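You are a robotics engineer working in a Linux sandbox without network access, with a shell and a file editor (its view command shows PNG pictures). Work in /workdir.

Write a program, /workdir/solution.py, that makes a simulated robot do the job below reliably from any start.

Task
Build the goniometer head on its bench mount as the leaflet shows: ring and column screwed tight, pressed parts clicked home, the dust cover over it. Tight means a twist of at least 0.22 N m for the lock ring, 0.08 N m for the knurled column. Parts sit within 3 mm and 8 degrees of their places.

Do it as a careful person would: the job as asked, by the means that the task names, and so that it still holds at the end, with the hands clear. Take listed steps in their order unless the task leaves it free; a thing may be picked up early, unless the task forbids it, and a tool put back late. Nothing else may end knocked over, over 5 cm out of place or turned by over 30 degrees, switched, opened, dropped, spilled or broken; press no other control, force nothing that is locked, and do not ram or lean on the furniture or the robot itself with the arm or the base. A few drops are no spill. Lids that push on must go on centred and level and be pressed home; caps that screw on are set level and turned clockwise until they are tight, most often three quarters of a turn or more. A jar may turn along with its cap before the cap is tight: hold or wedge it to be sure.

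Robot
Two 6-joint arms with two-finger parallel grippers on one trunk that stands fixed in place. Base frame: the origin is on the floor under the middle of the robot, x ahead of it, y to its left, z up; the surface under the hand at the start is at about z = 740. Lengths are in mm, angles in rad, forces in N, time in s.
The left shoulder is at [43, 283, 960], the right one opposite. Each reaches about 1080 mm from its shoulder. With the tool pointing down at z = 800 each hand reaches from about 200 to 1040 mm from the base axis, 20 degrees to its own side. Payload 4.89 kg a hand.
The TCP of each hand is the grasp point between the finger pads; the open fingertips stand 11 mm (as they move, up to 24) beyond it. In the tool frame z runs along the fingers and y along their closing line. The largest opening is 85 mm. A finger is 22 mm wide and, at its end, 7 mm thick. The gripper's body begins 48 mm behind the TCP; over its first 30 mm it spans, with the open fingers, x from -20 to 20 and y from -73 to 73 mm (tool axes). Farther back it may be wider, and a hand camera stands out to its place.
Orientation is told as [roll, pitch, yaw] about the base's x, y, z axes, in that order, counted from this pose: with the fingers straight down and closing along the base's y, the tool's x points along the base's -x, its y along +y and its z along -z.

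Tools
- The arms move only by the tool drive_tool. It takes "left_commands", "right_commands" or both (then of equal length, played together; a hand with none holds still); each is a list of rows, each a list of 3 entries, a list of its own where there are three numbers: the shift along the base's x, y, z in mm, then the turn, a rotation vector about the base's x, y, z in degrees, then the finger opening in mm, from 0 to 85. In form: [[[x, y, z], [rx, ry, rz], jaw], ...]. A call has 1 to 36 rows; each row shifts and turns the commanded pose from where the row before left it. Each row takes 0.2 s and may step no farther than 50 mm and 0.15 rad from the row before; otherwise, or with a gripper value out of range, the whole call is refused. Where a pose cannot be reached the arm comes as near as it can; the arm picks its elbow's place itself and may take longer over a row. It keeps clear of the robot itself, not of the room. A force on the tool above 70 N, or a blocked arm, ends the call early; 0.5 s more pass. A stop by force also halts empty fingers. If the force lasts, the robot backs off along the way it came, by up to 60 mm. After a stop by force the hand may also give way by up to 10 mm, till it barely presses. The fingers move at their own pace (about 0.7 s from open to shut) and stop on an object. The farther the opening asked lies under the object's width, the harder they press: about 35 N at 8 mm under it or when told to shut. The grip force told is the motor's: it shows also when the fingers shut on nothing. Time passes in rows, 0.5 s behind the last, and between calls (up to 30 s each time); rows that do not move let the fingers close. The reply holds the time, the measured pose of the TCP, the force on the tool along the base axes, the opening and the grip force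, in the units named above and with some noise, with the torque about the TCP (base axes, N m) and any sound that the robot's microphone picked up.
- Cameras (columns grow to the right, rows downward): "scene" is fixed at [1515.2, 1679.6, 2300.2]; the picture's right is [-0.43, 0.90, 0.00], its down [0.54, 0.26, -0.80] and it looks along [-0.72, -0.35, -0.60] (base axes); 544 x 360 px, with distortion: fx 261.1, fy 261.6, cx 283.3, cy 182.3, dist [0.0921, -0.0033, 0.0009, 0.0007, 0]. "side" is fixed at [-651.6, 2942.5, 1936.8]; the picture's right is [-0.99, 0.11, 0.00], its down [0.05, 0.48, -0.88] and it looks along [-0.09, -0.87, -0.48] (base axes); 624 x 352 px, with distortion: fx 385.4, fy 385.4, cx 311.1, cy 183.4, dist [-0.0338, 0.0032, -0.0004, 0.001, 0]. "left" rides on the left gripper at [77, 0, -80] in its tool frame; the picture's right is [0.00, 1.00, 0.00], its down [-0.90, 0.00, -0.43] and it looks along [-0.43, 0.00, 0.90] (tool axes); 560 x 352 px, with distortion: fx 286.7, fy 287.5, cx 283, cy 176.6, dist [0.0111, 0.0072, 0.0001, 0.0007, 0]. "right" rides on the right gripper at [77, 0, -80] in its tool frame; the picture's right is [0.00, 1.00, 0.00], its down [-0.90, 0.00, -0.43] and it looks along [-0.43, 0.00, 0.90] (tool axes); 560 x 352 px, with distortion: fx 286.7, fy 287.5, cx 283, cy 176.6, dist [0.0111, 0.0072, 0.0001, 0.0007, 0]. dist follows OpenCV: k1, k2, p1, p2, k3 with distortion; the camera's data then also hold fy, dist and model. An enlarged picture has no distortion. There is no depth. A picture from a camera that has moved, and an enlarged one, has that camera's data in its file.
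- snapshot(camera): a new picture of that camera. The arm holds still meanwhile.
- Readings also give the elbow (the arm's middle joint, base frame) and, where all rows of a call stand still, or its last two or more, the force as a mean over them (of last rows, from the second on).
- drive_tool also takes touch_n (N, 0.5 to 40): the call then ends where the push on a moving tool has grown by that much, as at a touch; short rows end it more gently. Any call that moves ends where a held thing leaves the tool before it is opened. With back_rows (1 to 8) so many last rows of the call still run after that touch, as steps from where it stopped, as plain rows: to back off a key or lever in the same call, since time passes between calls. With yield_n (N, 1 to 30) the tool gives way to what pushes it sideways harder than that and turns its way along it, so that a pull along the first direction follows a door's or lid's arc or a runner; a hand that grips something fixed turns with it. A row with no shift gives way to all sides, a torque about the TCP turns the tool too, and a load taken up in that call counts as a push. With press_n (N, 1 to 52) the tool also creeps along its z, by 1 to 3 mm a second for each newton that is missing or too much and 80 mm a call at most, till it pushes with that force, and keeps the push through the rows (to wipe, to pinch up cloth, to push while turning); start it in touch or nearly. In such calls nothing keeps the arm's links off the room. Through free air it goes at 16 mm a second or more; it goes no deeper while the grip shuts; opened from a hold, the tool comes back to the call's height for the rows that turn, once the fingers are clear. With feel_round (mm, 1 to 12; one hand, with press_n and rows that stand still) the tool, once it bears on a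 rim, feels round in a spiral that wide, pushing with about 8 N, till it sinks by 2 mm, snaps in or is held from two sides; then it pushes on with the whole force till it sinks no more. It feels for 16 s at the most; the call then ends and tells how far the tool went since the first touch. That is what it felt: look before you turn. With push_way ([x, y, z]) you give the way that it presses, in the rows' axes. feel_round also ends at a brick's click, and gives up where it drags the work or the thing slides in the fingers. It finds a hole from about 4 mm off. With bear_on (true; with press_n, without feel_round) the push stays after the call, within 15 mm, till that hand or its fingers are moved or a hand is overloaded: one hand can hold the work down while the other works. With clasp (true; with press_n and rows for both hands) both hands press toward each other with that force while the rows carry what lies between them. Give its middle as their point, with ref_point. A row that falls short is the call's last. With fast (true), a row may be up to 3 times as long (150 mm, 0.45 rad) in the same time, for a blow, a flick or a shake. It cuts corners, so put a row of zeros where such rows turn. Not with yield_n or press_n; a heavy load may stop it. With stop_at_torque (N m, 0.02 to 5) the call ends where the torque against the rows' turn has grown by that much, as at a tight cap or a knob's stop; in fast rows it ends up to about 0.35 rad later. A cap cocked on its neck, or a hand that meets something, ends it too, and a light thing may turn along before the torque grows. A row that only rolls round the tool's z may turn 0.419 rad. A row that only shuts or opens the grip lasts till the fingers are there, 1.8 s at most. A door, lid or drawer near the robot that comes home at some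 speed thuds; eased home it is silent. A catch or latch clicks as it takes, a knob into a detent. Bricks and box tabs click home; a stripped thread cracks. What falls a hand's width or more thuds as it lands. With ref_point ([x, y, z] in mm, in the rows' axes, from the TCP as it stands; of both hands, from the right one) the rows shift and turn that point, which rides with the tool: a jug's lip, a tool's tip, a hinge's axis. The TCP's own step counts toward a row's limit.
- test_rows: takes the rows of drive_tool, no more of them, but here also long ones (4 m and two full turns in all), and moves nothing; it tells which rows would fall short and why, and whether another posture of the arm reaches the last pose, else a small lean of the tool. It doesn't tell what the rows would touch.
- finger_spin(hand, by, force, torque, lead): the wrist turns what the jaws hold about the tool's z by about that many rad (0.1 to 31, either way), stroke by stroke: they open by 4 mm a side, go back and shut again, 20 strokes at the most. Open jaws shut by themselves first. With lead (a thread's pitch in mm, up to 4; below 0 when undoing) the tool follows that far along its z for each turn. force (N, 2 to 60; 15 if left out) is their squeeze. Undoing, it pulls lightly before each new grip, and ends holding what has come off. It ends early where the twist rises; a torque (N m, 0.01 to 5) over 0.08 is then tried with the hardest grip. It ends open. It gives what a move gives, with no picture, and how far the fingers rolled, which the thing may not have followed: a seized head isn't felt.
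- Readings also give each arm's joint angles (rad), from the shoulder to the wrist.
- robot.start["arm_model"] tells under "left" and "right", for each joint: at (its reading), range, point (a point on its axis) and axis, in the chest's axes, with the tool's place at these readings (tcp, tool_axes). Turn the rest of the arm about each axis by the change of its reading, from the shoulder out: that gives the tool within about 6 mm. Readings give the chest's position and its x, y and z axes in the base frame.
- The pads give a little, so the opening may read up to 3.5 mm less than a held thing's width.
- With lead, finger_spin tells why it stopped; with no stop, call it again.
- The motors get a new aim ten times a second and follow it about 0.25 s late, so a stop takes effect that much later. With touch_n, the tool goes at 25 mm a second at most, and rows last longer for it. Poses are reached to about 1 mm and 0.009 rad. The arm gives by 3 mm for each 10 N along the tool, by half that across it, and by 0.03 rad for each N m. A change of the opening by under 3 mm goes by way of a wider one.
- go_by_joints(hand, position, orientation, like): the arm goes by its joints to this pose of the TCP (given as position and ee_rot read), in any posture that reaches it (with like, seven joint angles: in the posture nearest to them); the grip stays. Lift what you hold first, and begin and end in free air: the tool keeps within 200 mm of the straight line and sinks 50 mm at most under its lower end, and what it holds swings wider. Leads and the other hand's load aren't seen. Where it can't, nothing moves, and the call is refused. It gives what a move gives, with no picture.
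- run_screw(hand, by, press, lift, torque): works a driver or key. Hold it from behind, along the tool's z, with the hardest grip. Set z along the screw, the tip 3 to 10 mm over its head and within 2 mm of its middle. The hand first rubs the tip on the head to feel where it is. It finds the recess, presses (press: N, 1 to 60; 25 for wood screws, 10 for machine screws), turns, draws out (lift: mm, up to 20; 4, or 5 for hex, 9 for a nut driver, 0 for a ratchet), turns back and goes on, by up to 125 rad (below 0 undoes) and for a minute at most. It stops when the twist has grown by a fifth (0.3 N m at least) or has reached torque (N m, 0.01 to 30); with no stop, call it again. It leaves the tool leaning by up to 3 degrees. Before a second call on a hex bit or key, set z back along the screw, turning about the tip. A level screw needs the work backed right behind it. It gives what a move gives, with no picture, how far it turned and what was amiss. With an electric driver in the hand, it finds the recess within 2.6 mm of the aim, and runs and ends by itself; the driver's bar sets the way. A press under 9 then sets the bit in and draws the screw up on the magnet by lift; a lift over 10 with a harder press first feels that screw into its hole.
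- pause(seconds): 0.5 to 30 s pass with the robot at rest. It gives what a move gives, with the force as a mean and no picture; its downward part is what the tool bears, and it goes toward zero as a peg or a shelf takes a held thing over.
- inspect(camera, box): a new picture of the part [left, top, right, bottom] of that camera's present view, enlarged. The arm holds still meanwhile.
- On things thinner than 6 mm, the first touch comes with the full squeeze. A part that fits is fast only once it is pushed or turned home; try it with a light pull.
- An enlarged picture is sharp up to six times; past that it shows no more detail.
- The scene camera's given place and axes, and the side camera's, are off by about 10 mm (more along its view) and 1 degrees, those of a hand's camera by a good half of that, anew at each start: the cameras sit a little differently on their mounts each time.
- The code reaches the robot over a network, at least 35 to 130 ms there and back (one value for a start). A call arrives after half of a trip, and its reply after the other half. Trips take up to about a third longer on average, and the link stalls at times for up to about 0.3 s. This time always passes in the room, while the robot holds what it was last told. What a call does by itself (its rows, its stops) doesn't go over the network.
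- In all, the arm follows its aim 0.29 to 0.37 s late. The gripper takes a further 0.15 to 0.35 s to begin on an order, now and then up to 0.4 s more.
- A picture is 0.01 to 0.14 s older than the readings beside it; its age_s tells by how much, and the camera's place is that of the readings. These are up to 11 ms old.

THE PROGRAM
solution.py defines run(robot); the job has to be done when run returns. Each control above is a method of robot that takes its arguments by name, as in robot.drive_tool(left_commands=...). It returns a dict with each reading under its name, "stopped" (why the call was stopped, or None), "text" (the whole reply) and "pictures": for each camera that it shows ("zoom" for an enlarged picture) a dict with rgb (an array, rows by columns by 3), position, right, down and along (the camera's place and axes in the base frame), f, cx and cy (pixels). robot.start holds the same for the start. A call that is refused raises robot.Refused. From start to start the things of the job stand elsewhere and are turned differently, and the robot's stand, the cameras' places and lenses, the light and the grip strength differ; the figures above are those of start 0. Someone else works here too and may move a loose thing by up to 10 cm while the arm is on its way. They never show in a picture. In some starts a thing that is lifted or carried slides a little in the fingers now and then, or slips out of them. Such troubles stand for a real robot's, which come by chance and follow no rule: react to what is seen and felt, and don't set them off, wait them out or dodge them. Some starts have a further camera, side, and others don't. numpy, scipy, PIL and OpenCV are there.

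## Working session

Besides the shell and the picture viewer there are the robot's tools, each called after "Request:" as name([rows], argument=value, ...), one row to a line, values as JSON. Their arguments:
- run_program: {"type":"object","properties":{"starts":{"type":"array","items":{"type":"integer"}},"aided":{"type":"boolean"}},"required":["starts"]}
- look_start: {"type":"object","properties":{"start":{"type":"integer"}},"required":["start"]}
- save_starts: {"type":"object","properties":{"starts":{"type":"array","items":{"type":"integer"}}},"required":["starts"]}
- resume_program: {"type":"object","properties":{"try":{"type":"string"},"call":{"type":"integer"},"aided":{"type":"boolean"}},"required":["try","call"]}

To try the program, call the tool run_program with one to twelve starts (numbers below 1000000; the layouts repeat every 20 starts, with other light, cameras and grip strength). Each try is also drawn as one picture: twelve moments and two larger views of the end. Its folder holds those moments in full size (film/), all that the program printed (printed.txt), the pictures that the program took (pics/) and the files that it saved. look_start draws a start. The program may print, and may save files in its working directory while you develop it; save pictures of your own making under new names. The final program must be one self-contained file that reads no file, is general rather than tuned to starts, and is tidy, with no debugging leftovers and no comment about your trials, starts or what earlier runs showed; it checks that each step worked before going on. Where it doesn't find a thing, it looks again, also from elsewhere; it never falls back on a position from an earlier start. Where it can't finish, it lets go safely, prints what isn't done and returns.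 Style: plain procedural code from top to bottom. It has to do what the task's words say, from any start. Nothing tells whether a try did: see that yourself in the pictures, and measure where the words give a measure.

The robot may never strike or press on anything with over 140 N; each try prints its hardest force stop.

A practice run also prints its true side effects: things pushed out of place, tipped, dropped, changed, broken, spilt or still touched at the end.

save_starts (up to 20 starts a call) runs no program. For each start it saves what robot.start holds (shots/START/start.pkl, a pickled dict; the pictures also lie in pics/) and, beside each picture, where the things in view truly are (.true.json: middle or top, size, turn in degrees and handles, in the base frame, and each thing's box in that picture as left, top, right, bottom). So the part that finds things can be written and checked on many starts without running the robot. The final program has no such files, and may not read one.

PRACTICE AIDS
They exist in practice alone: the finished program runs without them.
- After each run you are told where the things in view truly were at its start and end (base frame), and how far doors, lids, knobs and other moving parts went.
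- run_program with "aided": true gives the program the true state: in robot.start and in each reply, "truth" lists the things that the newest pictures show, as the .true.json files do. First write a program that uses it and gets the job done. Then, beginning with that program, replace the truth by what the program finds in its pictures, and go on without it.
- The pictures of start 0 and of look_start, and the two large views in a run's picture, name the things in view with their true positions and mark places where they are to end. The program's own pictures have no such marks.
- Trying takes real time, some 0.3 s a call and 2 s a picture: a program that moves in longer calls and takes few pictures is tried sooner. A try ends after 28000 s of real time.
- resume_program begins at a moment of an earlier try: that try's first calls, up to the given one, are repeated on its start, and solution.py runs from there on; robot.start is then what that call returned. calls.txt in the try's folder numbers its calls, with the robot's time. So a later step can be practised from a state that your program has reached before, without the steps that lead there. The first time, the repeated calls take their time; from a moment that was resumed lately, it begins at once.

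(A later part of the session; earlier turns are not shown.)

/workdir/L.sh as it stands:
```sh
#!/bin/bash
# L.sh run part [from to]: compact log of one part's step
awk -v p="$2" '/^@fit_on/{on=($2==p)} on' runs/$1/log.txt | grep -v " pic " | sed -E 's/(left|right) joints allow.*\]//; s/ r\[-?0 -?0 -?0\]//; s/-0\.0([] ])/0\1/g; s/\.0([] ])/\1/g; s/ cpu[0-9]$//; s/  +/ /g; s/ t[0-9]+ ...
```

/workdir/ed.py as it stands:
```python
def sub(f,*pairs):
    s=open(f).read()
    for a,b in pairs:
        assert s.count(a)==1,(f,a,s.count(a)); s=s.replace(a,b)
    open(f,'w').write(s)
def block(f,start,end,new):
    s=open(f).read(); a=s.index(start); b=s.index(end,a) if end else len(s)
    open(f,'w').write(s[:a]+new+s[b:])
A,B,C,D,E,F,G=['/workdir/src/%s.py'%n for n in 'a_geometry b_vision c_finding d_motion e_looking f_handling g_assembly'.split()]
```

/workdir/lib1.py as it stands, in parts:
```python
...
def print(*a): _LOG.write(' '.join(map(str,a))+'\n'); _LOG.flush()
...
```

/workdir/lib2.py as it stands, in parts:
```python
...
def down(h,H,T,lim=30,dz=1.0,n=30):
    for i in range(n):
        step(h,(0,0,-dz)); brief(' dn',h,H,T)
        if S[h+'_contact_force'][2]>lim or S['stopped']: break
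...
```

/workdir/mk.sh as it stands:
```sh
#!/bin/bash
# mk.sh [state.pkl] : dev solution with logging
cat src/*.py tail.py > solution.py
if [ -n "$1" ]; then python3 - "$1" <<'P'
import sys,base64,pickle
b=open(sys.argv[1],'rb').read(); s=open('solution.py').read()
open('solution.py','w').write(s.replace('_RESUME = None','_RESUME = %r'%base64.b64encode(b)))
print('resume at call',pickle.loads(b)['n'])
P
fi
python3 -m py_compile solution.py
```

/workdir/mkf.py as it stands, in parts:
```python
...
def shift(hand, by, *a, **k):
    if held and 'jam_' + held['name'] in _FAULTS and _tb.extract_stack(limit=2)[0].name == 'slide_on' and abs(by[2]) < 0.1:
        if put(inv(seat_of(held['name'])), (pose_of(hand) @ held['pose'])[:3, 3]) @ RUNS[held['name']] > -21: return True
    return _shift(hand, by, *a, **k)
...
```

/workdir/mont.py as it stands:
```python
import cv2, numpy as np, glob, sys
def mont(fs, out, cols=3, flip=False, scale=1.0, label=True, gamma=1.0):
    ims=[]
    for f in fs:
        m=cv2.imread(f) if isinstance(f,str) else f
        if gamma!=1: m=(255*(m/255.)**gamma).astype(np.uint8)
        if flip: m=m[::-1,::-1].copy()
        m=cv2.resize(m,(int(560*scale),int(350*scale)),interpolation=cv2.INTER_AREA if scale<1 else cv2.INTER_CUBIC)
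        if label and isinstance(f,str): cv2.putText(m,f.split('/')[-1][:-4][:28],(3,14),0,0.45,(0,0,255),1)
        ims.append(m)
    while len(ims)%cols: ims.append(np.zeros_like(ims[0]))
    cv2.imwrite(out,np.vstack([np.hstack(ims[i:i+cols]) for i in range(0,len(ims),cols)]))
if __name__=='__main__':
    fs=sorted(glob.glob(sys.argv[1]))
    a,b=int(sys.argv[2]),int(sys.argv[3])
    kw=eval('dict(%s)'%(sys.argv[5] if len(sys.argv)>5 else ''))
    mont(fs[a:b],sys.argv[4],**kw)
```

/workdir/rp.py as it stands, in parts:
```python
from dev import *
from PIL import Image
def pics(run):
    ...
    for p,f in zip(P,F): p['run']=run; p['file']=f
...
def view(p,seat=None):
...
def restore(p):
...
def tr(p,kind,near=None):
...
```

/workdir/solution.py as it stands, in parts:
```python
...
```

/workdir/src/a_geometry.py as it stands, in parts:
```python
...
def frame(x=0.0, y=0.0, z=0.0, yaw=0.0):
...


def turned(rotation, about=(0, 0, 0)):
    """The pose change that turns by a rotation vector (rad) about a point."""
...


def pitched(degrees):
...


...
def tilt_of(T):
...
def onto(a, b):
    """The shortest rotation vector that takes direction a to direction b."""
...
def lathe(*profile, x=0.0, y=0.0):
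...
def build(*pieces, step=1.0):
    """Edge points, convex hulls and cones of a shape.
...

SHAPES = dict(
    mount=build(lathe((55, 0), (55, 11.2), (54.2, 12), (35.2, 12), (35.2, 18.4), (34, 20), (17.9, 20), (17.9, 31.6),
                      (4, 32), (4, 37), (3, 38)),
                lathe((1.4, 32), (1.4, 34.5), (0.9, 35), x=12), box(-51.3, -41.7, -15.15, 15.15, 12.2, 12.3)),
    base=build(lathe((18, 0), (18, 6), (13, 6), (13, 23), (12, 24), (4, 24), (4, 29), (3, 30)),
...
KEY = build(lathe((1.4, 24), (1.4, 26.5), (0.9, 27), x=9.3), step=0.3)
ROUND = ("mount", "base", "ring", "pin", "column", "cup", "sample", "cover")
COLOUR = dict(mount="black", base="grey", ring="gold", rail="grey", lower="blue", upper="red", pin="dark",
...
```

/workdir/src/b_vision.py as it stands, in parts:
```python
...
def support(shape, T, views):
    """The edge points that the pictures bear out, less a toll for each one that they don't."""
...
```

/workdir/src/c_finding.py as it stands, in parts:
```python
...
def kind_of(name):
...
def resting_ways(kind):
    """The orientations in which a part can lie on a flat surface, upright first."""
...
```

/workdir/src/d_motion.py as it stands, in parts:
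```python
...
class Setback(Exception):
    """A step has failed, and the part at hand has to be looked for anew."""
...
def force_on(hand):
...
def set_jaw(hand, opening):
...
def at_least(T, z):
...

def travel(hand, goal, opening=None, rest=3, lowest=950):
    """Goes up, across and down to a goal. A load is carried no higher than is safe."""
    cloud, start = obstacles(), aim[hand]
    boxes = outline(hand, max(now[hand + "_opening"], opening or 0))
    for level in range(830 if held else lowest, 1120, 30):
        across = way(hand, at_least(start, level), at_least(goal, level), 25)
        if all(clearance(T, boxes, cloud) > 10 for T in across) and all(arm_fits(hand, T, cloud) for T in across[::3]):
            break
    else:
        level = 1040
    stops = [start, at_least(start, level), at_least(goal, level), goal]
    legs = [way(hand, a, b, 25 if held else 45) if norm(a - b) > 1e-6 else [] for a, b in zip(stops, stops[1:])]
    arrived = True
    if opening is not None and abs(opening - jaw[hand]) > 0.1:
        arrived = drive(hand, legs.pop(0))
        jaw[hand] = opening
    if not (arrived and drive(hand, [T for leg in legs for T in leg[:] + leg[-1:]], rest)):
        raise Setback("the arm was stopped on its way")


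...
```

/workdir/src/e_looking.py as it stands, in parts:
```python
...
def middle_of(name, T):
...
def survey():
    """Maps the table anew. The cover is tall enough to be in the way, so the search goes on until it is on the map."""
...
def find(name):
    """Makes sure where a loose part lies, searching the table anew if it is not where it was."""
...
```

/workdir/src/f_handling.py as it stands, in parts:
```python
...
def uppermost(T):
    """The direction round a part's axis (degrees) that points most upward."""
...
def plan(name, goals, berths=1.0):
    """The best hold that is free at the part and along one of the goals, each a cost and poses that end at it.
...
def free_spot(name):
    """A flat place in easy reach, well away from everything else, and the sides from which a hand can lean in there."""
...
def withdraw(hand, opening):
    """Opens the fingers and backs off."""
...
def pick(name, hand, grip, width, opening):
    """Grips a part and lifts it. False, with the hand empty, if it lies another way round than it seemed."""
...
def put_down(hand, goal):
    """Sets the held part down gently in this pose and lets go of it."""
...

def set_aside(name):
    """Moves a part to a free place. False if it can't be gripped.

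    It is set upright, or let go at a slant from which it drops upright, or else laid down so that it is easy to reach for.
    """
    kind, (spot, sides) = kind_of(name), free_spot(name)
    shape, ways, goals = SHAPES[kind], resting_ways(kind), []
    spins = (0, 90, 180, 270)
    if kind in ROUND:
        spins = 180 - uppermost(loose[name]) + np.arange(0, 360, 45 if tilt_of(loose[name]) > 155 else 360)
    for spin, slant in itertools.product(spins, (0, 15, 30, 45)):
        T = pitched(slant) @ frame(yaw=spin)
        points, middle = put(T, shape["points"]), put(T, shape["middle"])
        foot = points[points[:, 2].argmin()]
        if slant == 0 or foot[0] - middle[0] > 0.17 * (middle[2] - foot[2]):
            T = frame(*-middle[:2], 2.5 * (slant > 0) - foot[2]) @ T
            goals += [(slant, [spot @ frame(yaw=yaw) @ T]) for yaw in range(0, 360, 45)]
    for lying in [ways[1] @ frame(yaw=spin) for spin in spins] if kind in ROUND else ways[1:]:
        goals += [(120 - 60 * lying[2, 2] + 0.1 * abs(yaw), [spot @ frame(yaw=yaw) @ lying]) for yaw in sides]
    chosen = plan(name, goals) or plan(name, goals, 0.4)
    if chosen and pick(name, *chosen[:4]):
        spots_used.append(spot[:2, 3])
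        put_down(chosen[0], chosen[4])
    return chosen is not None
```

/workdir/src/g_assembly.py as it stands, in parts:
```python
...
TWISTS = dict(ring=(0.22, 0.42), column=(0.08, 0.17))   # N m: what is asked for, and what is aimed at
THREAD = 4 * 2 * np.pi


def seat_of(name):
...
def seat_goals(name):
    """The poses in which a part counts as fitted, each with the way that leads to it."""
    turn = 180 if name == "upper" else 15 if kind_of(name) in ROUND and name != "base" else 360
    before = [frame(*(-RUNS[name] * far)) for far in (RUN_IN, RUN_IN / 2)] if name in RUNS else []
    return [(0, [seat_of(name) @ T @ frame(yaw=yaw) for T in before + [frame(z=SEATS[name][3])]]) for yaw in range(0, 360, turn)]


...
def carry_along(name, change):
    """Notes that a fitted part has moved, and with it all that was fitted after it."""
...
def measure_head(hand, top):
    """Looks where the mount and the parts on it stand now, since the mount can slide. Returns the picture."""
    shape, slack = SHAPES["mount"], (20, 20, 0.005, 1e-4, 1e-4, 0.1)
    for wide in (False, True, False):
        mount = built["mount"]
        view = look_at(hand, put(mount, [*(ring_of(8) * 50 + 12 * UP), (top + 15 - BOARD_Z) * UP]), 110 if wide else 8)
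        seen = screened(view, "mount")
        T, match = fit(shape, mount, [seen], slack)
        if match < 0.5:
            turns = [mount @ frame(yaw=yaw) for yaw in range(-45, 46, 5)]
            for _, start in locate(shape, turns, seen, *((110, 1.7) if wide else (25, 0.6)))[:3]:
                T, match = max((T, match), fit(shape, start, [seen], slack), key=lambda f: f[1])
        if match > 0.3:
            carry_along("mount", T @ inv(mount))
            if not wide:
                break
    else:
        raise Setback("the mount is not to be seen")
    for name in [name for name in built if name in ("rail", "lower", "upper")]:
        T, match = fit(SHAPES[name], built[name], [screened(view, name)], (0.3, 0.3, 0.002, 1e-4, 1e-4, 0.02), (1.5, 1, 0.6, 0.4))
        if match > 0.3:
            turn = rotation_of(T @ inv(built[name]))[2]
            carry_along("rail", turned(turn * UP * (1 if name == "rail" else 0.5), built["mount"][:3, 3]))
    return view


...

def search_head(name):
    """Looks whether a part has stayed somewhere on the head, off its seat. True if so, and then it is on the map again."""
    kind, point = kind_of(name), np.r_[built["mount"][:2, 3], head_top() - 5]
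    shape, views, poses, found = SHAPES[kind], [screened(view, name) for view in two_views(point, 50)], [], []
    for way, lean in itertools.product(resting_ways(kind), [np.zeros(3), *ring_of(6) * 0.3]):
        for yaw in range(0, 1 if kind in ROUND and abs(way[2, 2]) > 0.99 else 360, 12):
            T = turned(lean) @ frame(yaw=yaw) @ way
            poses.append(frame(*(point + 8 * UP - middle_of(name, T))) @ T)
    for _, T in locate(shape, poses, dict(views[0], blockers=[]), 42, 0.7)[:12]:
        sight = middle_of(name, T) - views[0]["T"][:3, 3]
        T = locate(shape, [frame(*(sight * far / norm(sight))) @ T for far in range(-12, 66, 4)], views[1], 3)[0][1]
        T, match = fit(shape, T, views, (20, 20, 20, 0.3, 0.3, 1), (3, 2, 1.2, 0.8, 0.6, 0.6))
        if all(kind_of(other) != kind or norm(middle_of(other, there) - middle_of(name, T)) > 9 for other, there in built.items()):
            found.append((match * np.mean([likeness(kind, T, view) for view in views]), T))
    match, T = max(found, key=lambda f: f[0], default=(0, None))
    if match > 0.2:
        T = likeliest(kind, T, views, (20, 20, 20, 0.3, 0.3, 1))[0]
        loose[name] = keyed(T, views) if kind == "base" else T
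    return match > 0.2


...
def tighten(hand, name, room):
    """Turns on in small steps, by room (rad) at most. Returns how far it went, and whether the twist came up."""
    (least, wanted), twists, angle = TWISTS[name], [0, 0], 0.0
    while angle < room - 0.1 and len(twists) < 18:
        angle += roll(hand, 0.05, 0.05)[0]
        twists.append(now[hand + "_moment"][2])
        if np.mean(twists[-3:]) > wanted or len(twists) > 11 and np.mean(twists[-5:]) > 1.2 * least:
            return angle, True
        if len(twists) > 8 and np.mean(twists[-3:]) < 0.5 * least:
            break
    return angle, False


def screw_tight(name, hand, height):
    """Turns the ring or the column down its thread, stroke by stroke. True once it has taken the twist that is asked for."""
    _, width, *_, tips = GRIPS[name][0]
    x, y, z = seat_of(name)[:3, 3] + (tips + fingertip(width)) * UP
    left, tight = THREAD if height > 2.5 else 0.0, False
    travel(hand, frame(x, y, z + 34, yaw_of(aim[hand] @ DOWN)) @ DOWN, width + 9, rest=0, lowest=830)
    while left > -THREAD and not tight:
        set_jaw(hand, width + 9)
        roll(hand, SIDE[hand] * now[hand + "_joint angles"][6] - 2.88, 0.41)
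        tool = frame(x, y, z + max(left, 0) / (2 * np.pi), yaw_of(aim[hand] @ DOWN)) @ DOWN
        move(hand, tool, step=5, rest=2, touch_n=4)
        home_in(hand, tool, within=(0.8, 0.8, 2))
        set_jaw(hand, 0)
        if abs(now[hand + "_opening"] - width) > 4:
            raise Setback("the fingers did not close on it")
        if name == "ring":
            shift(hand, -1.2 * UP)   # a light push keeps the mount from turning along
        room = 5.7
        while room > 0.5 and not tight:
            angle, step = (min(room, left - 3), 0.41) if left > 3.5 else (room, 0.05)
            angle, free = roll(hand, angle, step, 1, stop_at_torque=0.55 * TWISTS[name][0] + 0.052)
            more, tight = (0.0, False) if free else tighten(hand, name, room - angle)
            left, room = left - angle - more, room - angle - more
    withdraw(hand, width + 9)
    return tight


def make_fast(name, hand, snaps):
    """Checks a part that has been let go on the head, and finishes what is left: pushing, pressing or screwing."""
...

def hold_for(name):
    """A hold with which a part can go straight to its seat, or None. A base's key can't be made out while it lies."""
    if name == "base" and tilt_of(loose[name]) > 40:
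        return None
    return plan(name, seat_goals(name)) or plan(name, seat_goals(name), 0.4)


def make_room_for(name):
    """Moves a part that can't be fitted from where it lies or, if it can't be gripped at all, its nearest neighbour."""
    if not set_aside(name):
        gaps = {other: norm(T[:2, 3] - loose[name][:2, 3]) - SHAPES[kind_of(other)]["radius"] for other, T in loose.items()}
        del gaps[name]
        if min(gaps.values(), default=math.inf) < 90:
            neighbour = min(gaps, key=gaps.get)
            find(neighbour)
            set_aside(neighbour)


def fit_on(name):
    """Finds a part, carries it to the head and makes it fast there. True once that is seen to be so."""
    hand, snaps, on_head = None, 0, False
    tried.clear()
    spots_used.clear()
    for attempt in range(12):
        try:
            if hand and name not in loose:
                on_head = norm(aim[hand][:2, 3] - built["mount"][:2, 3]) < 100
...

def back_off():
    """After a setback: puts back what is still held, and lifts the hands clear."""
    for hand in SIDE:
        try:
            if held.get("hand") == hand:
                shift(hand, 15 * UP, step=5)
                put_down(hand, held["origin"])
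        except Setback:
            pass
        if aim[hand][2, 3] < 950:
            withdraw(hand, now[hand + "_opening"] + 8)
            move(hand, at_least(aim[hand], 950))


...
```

```bash
cd /workdir; ./L.sh 022_start271 ring | awk '/@screw_tight/{on=1} on' | head -60
```

```text
 @screw_tight 
 #134 l2 d[10.2 -1 -21.8] j59 > [670.2 -28.9 832] F[0 0.4 -0.6] Mz-0.01 op59.3/0 
 #135 l7 r[0 0 142] j59 > [669.9 -30.3 833] F[0.3 0.3 -0.4] Mz0.02 op59.3/0 
 #136 l9 d[0 0 -30] j59 touch_n=4 > [669.8 -30.1 803.6] F[-0.7 0.1 0.3] Mz0.00 op59.3/0 
 #137 l1 j0 > [670.1 -29.7 803.8] F[-0.3 0.1 0.1] Mz0.00 op50.0/34 
 #138 l1 d[0 0 -1.2] j0 > [670.1 -29.8 803.8] F[-1.4 4 2.3] Mz0.01 op50.0/35 
 #139 l14 d[0 0 -0.9] r[0 0 -327] j0 stop_at_torque=0.17300000000000001 > [670 -30.1 802.5] F[-1.3 1.2 4] Mz0.00 op50.0/35 
 #140 l1 j59 > [670 -30 802.5] F[-0.2 0 0.5] Mz0.02 op59.2/0 
 #141 l14 r[0 0 326] j59 > [670.1 -29.5 800.6] F[-0.8 0 -0.1] Mz-0.01 op59.2/0 
 #142 l3 d[0.3 0 0.8] j59 touch_n=4 > [670.1 -29.4 800.7] F[-0.2 -0.7 0.4] Mz0.01 op59.2/0 
 #143 l3 d[0 -0.5 1.1] j59 > [670.5 -30.4 802.7] F[-0.3 0 0.6] Mz-0.01 op59.2/0 
 #144 l1 j0 > [670.6 -30.3 802.8] F[-0.4 0.4 -0.6] Mz0.01 op49.9/34 
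 #145 l1 d[0 0 -1.2] j0 > [670.6 -30.3 802.8] F[0 -0.2 1.7] Mz0.01 op49.9/34 
 #146 l14 d[0 0 -0.9] r[0 0 -327] j0 stop_at_torque=0.17300000000000001 > [670.8 -30.1 802] F[1.4 4.5 4.4] Mz0.04 op49.9/34 
 #147 l1 j59 > [670.8 -30.1 802] F[-0.5 0 0] Mz0.00 op59.2/0 
 #148 l14 r[0 0 327] j59 > [669.9 -30.4 799.6] F[0.3 0.5 -0.7] Mz0.00 op59.2/0 
 #149 l3 d[-0.4 0.3 0.8] j59 touch_n=4 > [670.2 -30.5 800.3] F[0.3 0.2 -0.1] Mz0.00 op59.2/0 
 #150 l1 j0 > [669.7 -29.3 800.5] F[0.7 -0.2 -0.7] Mz-0.01 op49.7/35 
 #151 l1 d[0 0 -1.2] j0 > [669.7 -29.3 800.5] F[-0.2 0.4 3.2] Mz-0.03 op49.7/35 
 #152 l14 d[0 0 -0.9] r[0 0 -327] j0 stop_at_torque=0.17300000000000001 > [669.8 -29.9 799.7] F[-0.7 0.7 4.2] Mz0.03 op49.7/35 
 #153 l1 j59 > [669.5 -30.3 798.2] F[0.1 0.2 -1] Mz0.01 op59.1/0 
 #154 l14 r[0 0 326] j59 > [669.7 -30.8 798.3] F[-0.8 -0.5 0.3] Mz0.02 op59.1/0 
 #155 l3 d[-0.1 0.4 2.3] j59 touch_n=4 > [669.6 -30.3 800.4] F[0.1 0.5 0.2] Mz0.00 op59.1/0 
 #156 l1 j0 > [670.1 -29.9 800.6] F[0.5 0.4 0.7] Mz0.02 op49.7/34 
 #157 l1 d[0 0 -1.2] j0 > [670.1 -29.8 800.4] F[-0.9 -0.6 3.5] Mz-0.01 op49.7/34 
 #158 l13 d[0 0 -0.8] r[0 0 -288] j0 stop_at_torque=0.17300000000000001 > [670.2 -30.2 799.3] F[1.2 1.2 6.5] Mz0.04 op49.7/34 
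 #159 l14 d[0 0 -0.1] r[0 0 -38] j0 stop_at_torque=0.17300000000000001 > [670.2 -30.1 799.2] F[-0.8 1.4 6.9] Mz0.05 op49.7/35 
 #160 l1 j59 > [670.2 -30.1 800.5] F[-0.5 -1.5 0.1] Mz0.00 op59.2/0 
 #161 l14 r[0 0 327] j59 > [670.3 -30.3 797.8] F[-0.8 0.3 -0.1] Mz0.01 op59.2/0 
 #162 l3 d[0.5 0.2 1.3] j59 touch_n=4 > [670.3 -30.2 798.9] F[0 0.9 0.1] Mz0.03 op59.2/0 
 #163 l1 j0 > [670.3 -30.2 799.2] F[-1.8 -0.4 0.6] Mz-0.05 op50.1/34 
 #164 l1 d[0 0 -1.2] j0 > [670.3 -30.2 799.1] F[-2.2 -1.1 3.9] Mz-0.02 op50.1/35 
 #165 l36 d[0 0 -0.3] r[0 0 -103] j0 stop_at_torque=0.17300000000000001 > [670.3 -30.1 798.7] F[1.1 0.1 -0.5] Mz0.03 op50.1/35 
 #166 l36 d[0 0 -0.3] r[0 0 -103] j0 stop_at_torque=0.17300000000000001 > [670.3 -30.2 798.6] F[-0.1 1.1 0.6] Mz-0.12 op50.1/35 stopped in row 14 (left hand): the torque 
 #167 l1 r[-0 0 -3] j0 > [670.3 -30.1 798.5] F[0.4 -1.9 -0.3] Mz0.04 op50.1/34 
 #168 l1 r[-0 0 -3] j0 > [670.3 -30.1 798.5] F[0 -0.4 0.3] Mz0.16 op50.1/35 
 #169 l1 r[-0 0 -3] j0 > [670.2 -30.1 798.4] F[0.5 2 0.7] Mz0.33 op50.1/35 
 #170 l1 r[-0 0 -3] j0 > [670.3 -30 798] F[-0.7 2.6 0.2] Mz0.30 op50.1/35 
 #171 l1 r[-0 0 -3] j0 > [670.7 -30.3 797.8] F[0 1.8 -0.1] Mz0.23 op50.1/35 
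 #172 l1 r[-0 0 -3] j0 > [670.7 -30.3 797.6] F[-1.2 -0.6 -0.4] Mz0.34 op50.1/35 
 #173 l1 r[-0 0 -3] j0 > [670.8 -30.4 797.5] F[0.7 1 -0.1] Mz0.41 op50.1/35 
 #174 l1 r[-0 0 -3] j0 > [670.8 -30.5 797.6] F[-0.3 -2.7 -0.7] Mz0.09 op50.1/35 
 #175 l1 r[-0 0 -3] j0 > [670.3 -30.2 797.6] F[3.2 0.5 0.4] Mz0.13 op50.1/35 
 #176 l1 r[-0 0 -3] j0 > [670.3 -30.2 797.5] F[-0.6 0.3 0.2] Mz0.27 op50.1/35 
 #177 l1 r[-0 0 -3] j0 > [670.4 -30.3 797.5] F[-2 -3.2 0] Mz0.10 op50.1/35 
 #178 l1 r[-0 0 -3] j0 > [669.9 -30 797.4] F[-1.7 -3 0.2] Mz0.17 op50.1/35 
 #179 l1 r[-0 0 -3] j0 > [670 -29.9 797.6] F[-0.2 0.2 -0.1] Mz0.11 op50.1/34 
 #180 l1 r[-0 0 -3] j0 > [670.2 -30 797.7] F[-2 0 0.4] Mz0.37 op50.1/35 
 #181 l1 r[-0 0 -3] j0 > [670.1 -30 798.2] F[-0.7 -0.5 -0.6] Mz0.35 op49.8/34 
 #182 l1 r[-0 0 -3] j0 > [670.2 -30.2 798.3] F[-1.8 0.1 -0.5] Mz0.45 op49.8/34 
 #183 l1 j59 > [670.2 -30.2 798.4] F[0.2 -0.3 -0.1] Mz0.01 op59.2/0 
 #184 l5 d[0 0 24] j59 > [670.3 -30.4 822.3] F[-0.9 -0.8 0.3] Mz0.01 op59.2/0 
 =screw_tight True
 @where_on_head 
 #185 l1 d[0 0 7.4] j59 > [670.8 -30.2 830.4] F[0.5 -0.2 0.2] Mz-0.02 op59.2/0 
 #186 l5 d[-6.9 7.5 25] j85 > [664.3 -20.9 854] F[0.3 -0.2 -0.8] Mz0.03 op85.2/0 
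 @measure_head 
 ~ [0.51]
 =measure_head mount [669.2 -28.7 748] y2.3 ERR[0.2 0.3 0] dyaw16.3 tilt0/0 | base [669.2 -28.7 780] y2.3 t0 ERR[0.2 0.3 0] dyaw18.3 tilt0/0
 ~ [0.76, 0.76, 0.47, 0.47, 0.47]
```

```bash
cd /workdir; rm -rf src_bak4; cp -r src src_bak4; cat > /tmp/e.py <<'E'
exec(open('/workdir/ed.py').read())
sub(A,('''SHAPES = dict(
    mount=''','''LABEL_PLATE = box(-51.3, -41.7, -15.15, 15.15, 12.2, 12.3)
SHAPES = dict(
    mount='''),
 ('''lathe((1.4, 32), (1.4, 34.5), (0.9, 35), x=12), box(-51.3, -41.7, -15.15, 15.15, 12.2, 12.3)),''','''lathe((1.4, 32), (1.4, 34.5), (0.9, 35), x=12), LABEL_PLATE),'''),
 ('''ROUND = (''','''LABEL = build(LABEL_PLATE)
ROUND = ('''))
sub(G,('''        if match > 0.3:
            carry_along("mount", T @ inv(mount))
''','''        if match > 0.3:
            turn = max(range(-40, 41), key=lambda yaw: max(support(LABEL, T @ frame(yaw=yaw), [seen]), 15) + 12 * (yaw == 0))
            T = fit(shape, T @ frame(yaw=turn), [seen], slack)[0] if turn else T
            carry_along("mount", T @ inv(mount))
'''),
('''    (least, wanted), twists, angle = TWISTS[name], [0, 0], 0.0
''','''    (least, wanted), twists, angle = TWISTS[name], [0, 0], 0.0
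    if name == "ring":   # a light push keeps the mount from turning along
        shift(hand, min(force_on(hand)[2] - 4, 0) * GIVE * UP)
'''),
('''        if name == "ring":
            shift(hand, -1.2 * UP)   # a light push keeps the mount from turning along
''','''        if name == "ring" and now[hand + "_grip_force"] > RING_GRIP + 3:
            set_jaw(hand, width - 8 * RING_GRIP / now[hand + "_grip_force"])
'''),
('''THREAD = 4 * 2 * np.pi
''','''THREAD = 4 * 2 * np.pi
RING_GRIP = 26   # N: enough for the twist, without dragging the mount about
'''),
('''        if all(kind_of(other) != kind or norm(middle_of(other, there) - middle_of(name, T)) > 9 for other, there in built.items()):
            found''','''        if sunk_in(put(T, shape["points"])) < 0.04:
            found'''),
('''def search_head(name):''','''def sunk_in(points):
    """The share of these points that lies well inside the fitted parts."""
    depths = [(put(inv(T), points) @ planes[:, :3].T + planes[:, 3]).max(1)
              for name, T in built.items() for planes in SHAPES[kind_of(name)]["hulls"]]
    return (np.min(depths, axis=0) < -1.5).mean()


def search_head(name):'''))
sub(D,('''def travel(hand''','''def high_above(T):
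    """A pose far above this one, with the tool pointing down."""
    return at_least(turned(onto(T[:3, 2], -UP), T[:3, 3]) @ T, 1040)


def travel(hand'''),
('''        across = way(hand, at_least(start, level), at_least(goal, level), 25)
''','''        stops = [start, at_least(start, level), at_least(goal, level), goal]
        across = way(hand, *stops[1:3], 25)
'''),
('''        level = 1040
    stops = [start, at_least(start, level), at_least(goal, level), goal]
''','''        stops = [start, at_least(start, 950), high_above(start), high_above(goal), at_least(goal, 950), goal]
'''))
block(F,'def set_aside(name):',None,'''def take(name, goals_for):
    """Picks a part up so that it can be brought to one of its goals. Returns hand and goal, or None if no hold is free."""
    for _ in range(4):
        goals = goals_for(name)
        chosen = goals and (plan(name, goals) or plan(name, goals, 0.4))
        if not chosen:
            return None
        if pick(name, *chosen[:4]):
            return chosen[0], chosen[4]
    raise Setback("it is not clear how it lies")


def resting_goals(name):
    """Ways to leave a part at a free place: upright, at a slant from which it drops upright, or lying in easy reach."""
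    kind, (spot, sides) = kind_of(name), free_spot(name)
    shape, ways, goals = SHAPES[kind], resting_ways(kind), []
    spins = (0, 90, 180, 270)
    if kind in ROUND:
        spins = 180 - uppermost(loose[name]) + np.arange(0, 360, 45 if tilt_of(loose[name]) > 155 else 360)
    for spin, slant in itertools.product(spins, (0, 15, 30, 45)):
        T = pitched(slant) @ frame(yaw=spin)
        points, middle = put(T, shape["points"]), put(T, shape["middle"])
        foot = points[points[:, 2].argmin()]
        if slant == 0 or foot[0] - middle[0] > 0.17 * (middle[2] - foot[2]):
            T = frame(*-middle[:2], 2.5 * (slant > 0) - foot[2]) @ T
            goals += [(slant, [spot @ frame(yaw=yaw) @ T]) for yaw in range(0, 360, 45)]
    for lying in [ways[1] @ frame(yaw=spin) for spin in spins] if kind in ROUND else ways[1:]:
        goals += [(120 - 60 * lying[2, 2] + 0.1 * abs(yaw), [spot @ frame(yaw=yaw) @ lying]) for yaw in sides]
    return goals


def set_aside(name):
    """Moves a part to a free place. False if it can't be gripped."""
    taken = take(name, resting_goals)
    if taken:
        spots_used.append(middle_of(name, taken[1])[:2])
        put_down(*taken)
    return taken is not None
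''')
block(G,'def hold_for(name):','def make_room_for','')
sub(G,('''    turn = 180 if name''','''    if name == "base" and tilt_of(loose[name]) > 40:   # its key can't be made out while it lies
        return []
    turn = 180 if name'''))
block(G,'def fit_on(name):','def back_off','''def look_for(name, afresh):
    """Finds a part on the table, after moving the cover if that stands in the way of the work."""
    if afresh:
        survey()
    if name != "cover" and "cover" in loose and norm(loose["cover"][:2, 3] - built["mount"][:2, 3]) < 150:
        find("cover")
        set_aside("cover")
    find(name)


def fit_on(name):
    """Finds a part, carries it to the head and makes it fast there. True once that is seen to be so."""
    hand, snaps, head_searches = None, 0, 0
    tried.clear()
    spots_used.clear()
    for attempt in range(14):
        try:
            if hand and name not in loose and norm(aim[hand][:2, 3] - built["mount"][:2, 3]) < 100:
                if make_fast(name, hand, snaps):
                    built[name] = seat_of(name)
                    return True
                head_searches = 2 * (name != "cover")
            hand, head_searches = None, head_searches - 1
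            if head_searches < 0 or not search_head(name):
                head_searches = 0
                look_for(name, attempt % 4 == 3)
            taken = take(name, seat_goals)
            head_searches *= taken is None
            if taken is None:
                make_room_for(name)
                continue
            hand, snaps = taken[0], now["snaps"]
            if not (slide_on if name in RUNS else insert)(name, hand, inv(seat_of(name)) @ taken[1]):
                raise Setback("it would not go home")
            withdraw(hand, held["width"] + 7)
        except Setback as why:
            print(f"{name}: {why}")
            back_off()
    return False


''')
E
python3 /tmp/e.py; grep -n "hold_for\|seat_goals" *.py | grep -v solution | head; cat mc.py | head -60
```

```text
e2.py:319:                chosen = plan(name, seat_goals(name)) or plan(name, seat_goals(name), 0.4)
e7.py:100:block(G,'def gap_between','def fit_on','''def hold_for(name):
e7.py:104:    return plan(name, seat_goals(name)) or plan(name, seat_goals(name), 0.4)
e7.py:116:sub(G,('''                chosen = plan(name, seat_goals(name)) or plan(name, seat_goals(name), 0.4)
e7.py:117:''','''                chosen = hold_for(name)
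mc.py:28:        if hold_for(name): ok=True; break
p1.py:36:            t0=time.time(); c=plan(name,seat_goals(name))
sol_dev_bak.py:1354:def seat_goals(name):
sol_dev_bak.py:1642:                chosen = plan(name, seat_goals(name)) or plan(name, seat_goals(name), 0.4)
w8.py:7:    c=plan('rail',seat_goals('rail'),0.4); print(c and desc('rail',c))
# Monte-Carlo of the planner on dropped parts: mc.py seed0 count [names]
import sys,p1,dev
from dev import *
G=dev.__dict__
def _pick(name,hand,grip,w,o): G['_n']=name; tried.append((loose[name]@grip)[:3,:3]); return True
def _put(hand,goal): loose[G['_n']]=settled(SHAPES[kind_of(G['_n'])],goal); G['_tr'].append('%s@%d,%d t%d y%d'%(G['_n'][:3] if G['_n']!=G['_me'] else '',*goal[:2,3],tilt_of(goal),math.degrees(math.atan2(goal[1,2],goal[0,2]))))
G.update(pick=_pick,put_down=_put,find=lambda n:None)
def case(seed,names=None):
    rng=np.random.default_rng(seed); k=rng.integers(20); p1.setup(int(k))
    names=names or ORDER[:-1]; name=names[seed%len(names)]
    for o in ORDER[:ORDER.index(name)]: loose.pop(o,None); built[o]=seat_of(o)
    org=loose.pop(name,built['mount']@frame(-50,-200))[:2,3]; m=built['mount'][:2,3]; kind=kind_of(name); sh=SHAPES[kind]; ways=resting_ways(kind)
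    w=rng.integers(1,len(ways)) if rng.random()<0.85 else 0
    if kind in ROUND and kind!='ring' and w==2 and rng.random()<0.6: w=1
    if kind=='ring' and w==1: w=2
    cloud=obstacles('board','mount'); cloud=cloud[cloud[:,2]<800]
    for _ in range(200):
        p=org+(m-org)*rng.uniform(0.1,1)+rng.normal(0,30,2)
        T=settled(sh,frame(*p,748,rng.uniform(0,360))@ways[w]@frame(yaw=rng.uniform(0,360)*(kind in ROUND)),4); P=put(T,sh['points'][::5])
        if norm(p-m)>35+sh['radius']*0.6 and may_lie_at(np.r_[p+[sh['radius'],0],750],kind) and norm(P[:,None]-cloud[::3,:3],axis=2).min()>2.5: break
    loose[name]=T; tried.clear(); spots_used.clear(); G['_tr']=[]; G['_me']=name
    return k,name,w,T
if __name__=='__main__':
  for seed in range(int(sys.argv[1]),int(sys.argv[1])+int(sys.argv[2])):
    k,name,w,T=case(seed,sys.argv[3:]); t0=time.time(); ok=False; m=built['mount'][:2,3]
    for attempt in range(5):
        if name!='cover' and 'cover' in loose and norm(loose['cover'][:2,3]-m)<150: set_aside('cover')
        if hold_for(name): ok=True; break
        make_room_for(name)
    print('OK ' if ok else 'BAD',attempt,seed,'L%d'%k,name,'w%d t%d'%(w,tilt_of(T)),'at %d,%d r%d'%(*T[:2,3],norm(T[:2,3]-m)),'|',' ; '.join(G['_tr'][:3]),'%.0fs'%(time.time()-t0),flush=True)
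```

```bash
cd /workdir; cat > /tmp/e.py <<'E'
exec(open('/workdir/ed.py').read())
sub(G,('''            head_searches *= taken is None
            if taken is None:
                make_room_for(name)
                continue
            hand, snaps = taken[0], now["snaps"]
''','''            if taken is None:
                make_room_for(name)
                head_searches = 0
                continue
            hand, snaps, head_searches = taken[0], now["snaps"], 0
'''),
('''        if sunk_in(put(T, shape["points"])) < 0.04:
''','''        twins = [there for other, there in built.items() if kind_of(other) == kind]
        if sunk_in(put(T, shape["points"])) < 0.04 and all(norm(T[:3, 3] - there[:3, 3]) > 9 for there in twins):
'''))
sub(G,('all(norm(T[:3, 3] - there[:3, 3]) > 9 for there in twins)','all(norm(middle_of(name, T - there)) > 9 for there in twins)'))
sub(G,('''        twins = [there for other, there in built.items() if kind_of(other) == kind]
        if sunk_in(put(T, shape["points"])) < 0.04 and all(norm(middle_of(name, T - there)) > 9 for there in twins):
''','''        twins = [middle_of(other, there) for other, there in built.items() if kind_of(other) == kind]
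        if sunk_in(put(T, shape["points"])) < 0.04 and all(norm(middle_of(name, T) - twin) > 9 for twin in twins):
'''))
sub('/workdir/mc.py',('if hold_for(name):','if take(name,seat_goals):'))
E
python3 /tmp/e.py; export OMP_NUM_THREADS=1 OPENBLAS_NUM_THREADS=1; ./mk.sh; time python3 smoke.py 19 | tail -5; grep -n "search_head" runs/022_*/log.txt | grep "=search" | cut -c1-170
```

```text
The head is built and covered.
runs/022_start261/log.txt:113: =search_head [570.0 20.2 780.7] y165.3 t178.4 ERR[-109.4 -56.9 2.7] dyaw165.3 tilt178/0 cpu10
runs/022_start261/log.txt:156: =search_head [570.0 20.1 780.6] y173.9 t178.1 ERR[-109.4 -57.1 2.6] dyaw173.9 tilt178/0 cpu10
runs/022_start261/log.txt:199: =search_head [570.0 19.6 779.1] y175.7 t174.0 ERR[-108.0 -56.2 1.2] dyaw175.7 tilt174/0 cpu10
runs/022_start261/log.txt:212: =search_head [570.2 20.1 780.4] y-177.4 t178.5 ERR[-109.1 -57.2 2.4] dyaw-177.4 tilt179/0 cpu10
runs/022_start261/log.txt:225: =search_head [570.0 19.4 779.8] y146.6 t175.7 ERR[-109.2 -56.5 1.9] dyaw146.6 tilt176/0 cpu9
runs/022_start261/log.txt:238: =search_head [570.3 20.1 780.1] y142.1 t178.8 ERR[-109.0 -57.0 2.1] dyaw142.1 tilt179/0 cpu10
runs/022_start261/log.txt:251: =search_head [569.9 19.7 779.0] y82.1 t173.3 ERR[-107.7 -56.2 1.1] dyaw82.1 tilt173/0 cpu10
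runs/022_start261/log.txt:264: =search_head [570.2 20.7 770.8] y6.1 t166.5 ERR[-108.5 -52.8 -6.8] dyaw6.1 tilt166/0 cpu10
runs/022_start261/log.txt:277: =search_head [570.0 20.1 780.8] y161.1 t178.0 ERR[-109.5 -57.0 2.9] dyaw161.1 tilt178/0 cpu9
runs/022_start261/log.txt:290: =search_head [570.0 19.9 780.2] y138.5 t179.0 ERR[-109.3 -57.2 2.2] dyaw138.5 tilt179/0 cpu10
runs/022_start261/log.txt:303: =search_head [570.2 19.5 779.0] y23.3 t174.1 ERR[-108.5 -55.9 1.1] dyaw23.3 tilt174/0 cpu7
runs/022_start262/log.txt:263: =search_head False cpu12
runs/022_start262/log.txt:569: =search_head False cpu15
runs/022_start264/log.txt:281: =search_head False cpu10
runs/022_start264/log.txt:617: =search_head False cpu7
runs/022_start267/log.txt:161: =search_head False cpu8
runs/022_start268/log.txt:688: =search_head [572.8 10.9 835.2] y2.6 t1.1 ERR[-0.5 -0.3 0.2] dyaw156.6 tilt1/0 cpu14
runs/022_start268/log.txt:933: =search_head False cpu10
runs/022_start271/log.txt:321: =search_head [656.0 22.4 764.0] y120.7 t101.8 ERR[9.0 4.0 -9.5] dyaw81.7 tilt102/20 cpu12
runs/022_start271/log.txt:338: =search_head [656.4 22.9 763.2] y121.0 t101.8 ERR[9.4 4.4 -10.3] dyaw82.0 tilt102/20 cpu12
runs/022_start271/log.txt:355: =search_head False cpu12
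runs/022_start271/log.txt:490: =search_head False cpu9
runs/022_start271/log.txt:732: =search_head False cpu7
runs/022_start272/log.txt:551: =search_head False cpu12
runs/022_start273/log.txt:192: =search_head False cpu7
runs/022_start273/log.txt:700: =search_head False cpu8
real	1m4.420s
user	1m2.249s
sys	0m0.473s
```

```bash
cd /workdir; export OMP_NUM_THREADS=1 OPENBLAS_NUM_THREADS=1; cat > w18.py <<'E'
from rp import *
import dev
G=dev.__dict__
for run,most in (('022_start261',2),('022_start268',2),('022_start271',3)):
    P=[p for p in pics(run) if 'search_head' in p['by']]
    for a,b in list(zip(P[::2],P[1::2]))[:most]:
        restore(b); G['two_views']=lambda *x:[view(b),view(a)]
        name=b['cur']; r=search_head(name)
        print(run,name,r,(loose[name][:3,3],tilt_of(loose[name]),sunk_in(put(loose[name],SHAPES[kind_of(name)]['points']))) if r else '',tr(b,name) and tr(b,name)['centre'])
E
python3 w18.py
```

```text
022_start261 base False  [679.0, 77.0, 763.0]
022_start261 base False  [679.0, 77.0, 763.0]
022_start268 column True (array([572.76,  10.92, 835.22]), 1.1459910047570852, np.float64(0.0)) [573.0, 11.0, 850.0]
022_start268 sample False  [561.0, -80.0, 759.0]
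022_start271 rail False  [642.0, 15.0, 768.0]
022_start271 rail False  [642.0, 15.0, 768.0]
022_start271 rail False  [642.0, 15.0, 768.0]
```

```bash
cd /workdir; grep -h FAULTS runs/022_*/log.txt runs/019_*/log.txt; for r in runs/022_* runs/019_*; do echo $r $(tail -1 $r/log.txt) $(tail -1 $r/printed.txt | cut -c1-80); done
```

```text
 FAULTS 1 ['base!', 'sample!', 'column']
 FAULTS 2 ['rail', 'lower', 'upper']
 FAULTS 4 ['sample', 'rail!', 'pin2']
 FAULTS 7 ['ring', 'sample', 'pin1']
 FAULTS 8 ['column!', 'cup', 'base']
 FAULTS 11 ['pin1!', 'sample', 'lower!']
 FAULTS 12 ['base', 'upper!', 'cover']
 FAULTS 13 ['ring!', 'cup!', 'pin2!']
 FAULTS 4 ['base', 'upper', 'sample']
 FAULTS 5 ['ring', 'pin2', 'cover']
 FAULTS 8 ['rail', 'column', 'jam_lower']
 FAULTS 10 ['lower', 'cup', 'jam_upper']
 FAULTS 11 ['pin1', 'sample', 'jam_lower']
 FAULTS 12 ['base', 'lower', 'cover']
 FAULTS 13 ['rail', 'upper', 'cup']
 FAULTS 15 ['ring', 'column', 'jam_upper']
runs/022_start261 END t616 calls 155 Not done: base, ring, rail, lower, pin1, upper, pin2, column, cup, sample, cover
runs/022_start262 END t1364 calls 671 The head is built and covered.
runs/022_start264 END t1504 calls 746 The head is built and covered.
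runs/022_start267 END t1177 calls 638 The head is built and covered.
runs/022_start268 END t1327 calls 718 The head is built and covered.
runs/022_start271 END t1556 calls 791 The head is built and covered.
runs/022_start272 END t1196 calls 531 Not done: upper, pin2, column, cup, sample, cover
runs/022_start273 END t1306 calls 673 The head is built and covered.
runs/019_start244 END t1824 calls 912 The head is built and covered.
runs/019_start245 END t1177 calls 625 The head is built and covered.
runs/019_start248 END t1235 calls 625 Not done: column, cup, sample, cover
runs/019_start250 END t1560 calls 812 Not done: cup, sample, cover
runs/019_start251 END t1965 calls 869 Not done: pin2, column, cup, sample, cover
runs/019_start252 END t1200 calls 515 Not done: base, ring, rail, lower, pin1, upper, pin2, column, cup, sample, cover
runs/019_start253 END t1567 calls 835 Not done: cup, sample, cover
runs/019_start255 END t1011 calls 539 The head is built and covered.
```

```bash
cd /workdir; ./mk.sh && python3 mkf.py '1:base!,sample!,column' '12:base,upper!,cover' '11:rail!,cup' '5:lower!,column,base' '10:upper,cup,ring!' '15:pin1,rail,sample' '0:upper!,pin2,cup' '18:base!,lower,column!' && python3 -m py_compile solution.py
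```

```text
(no output)
```

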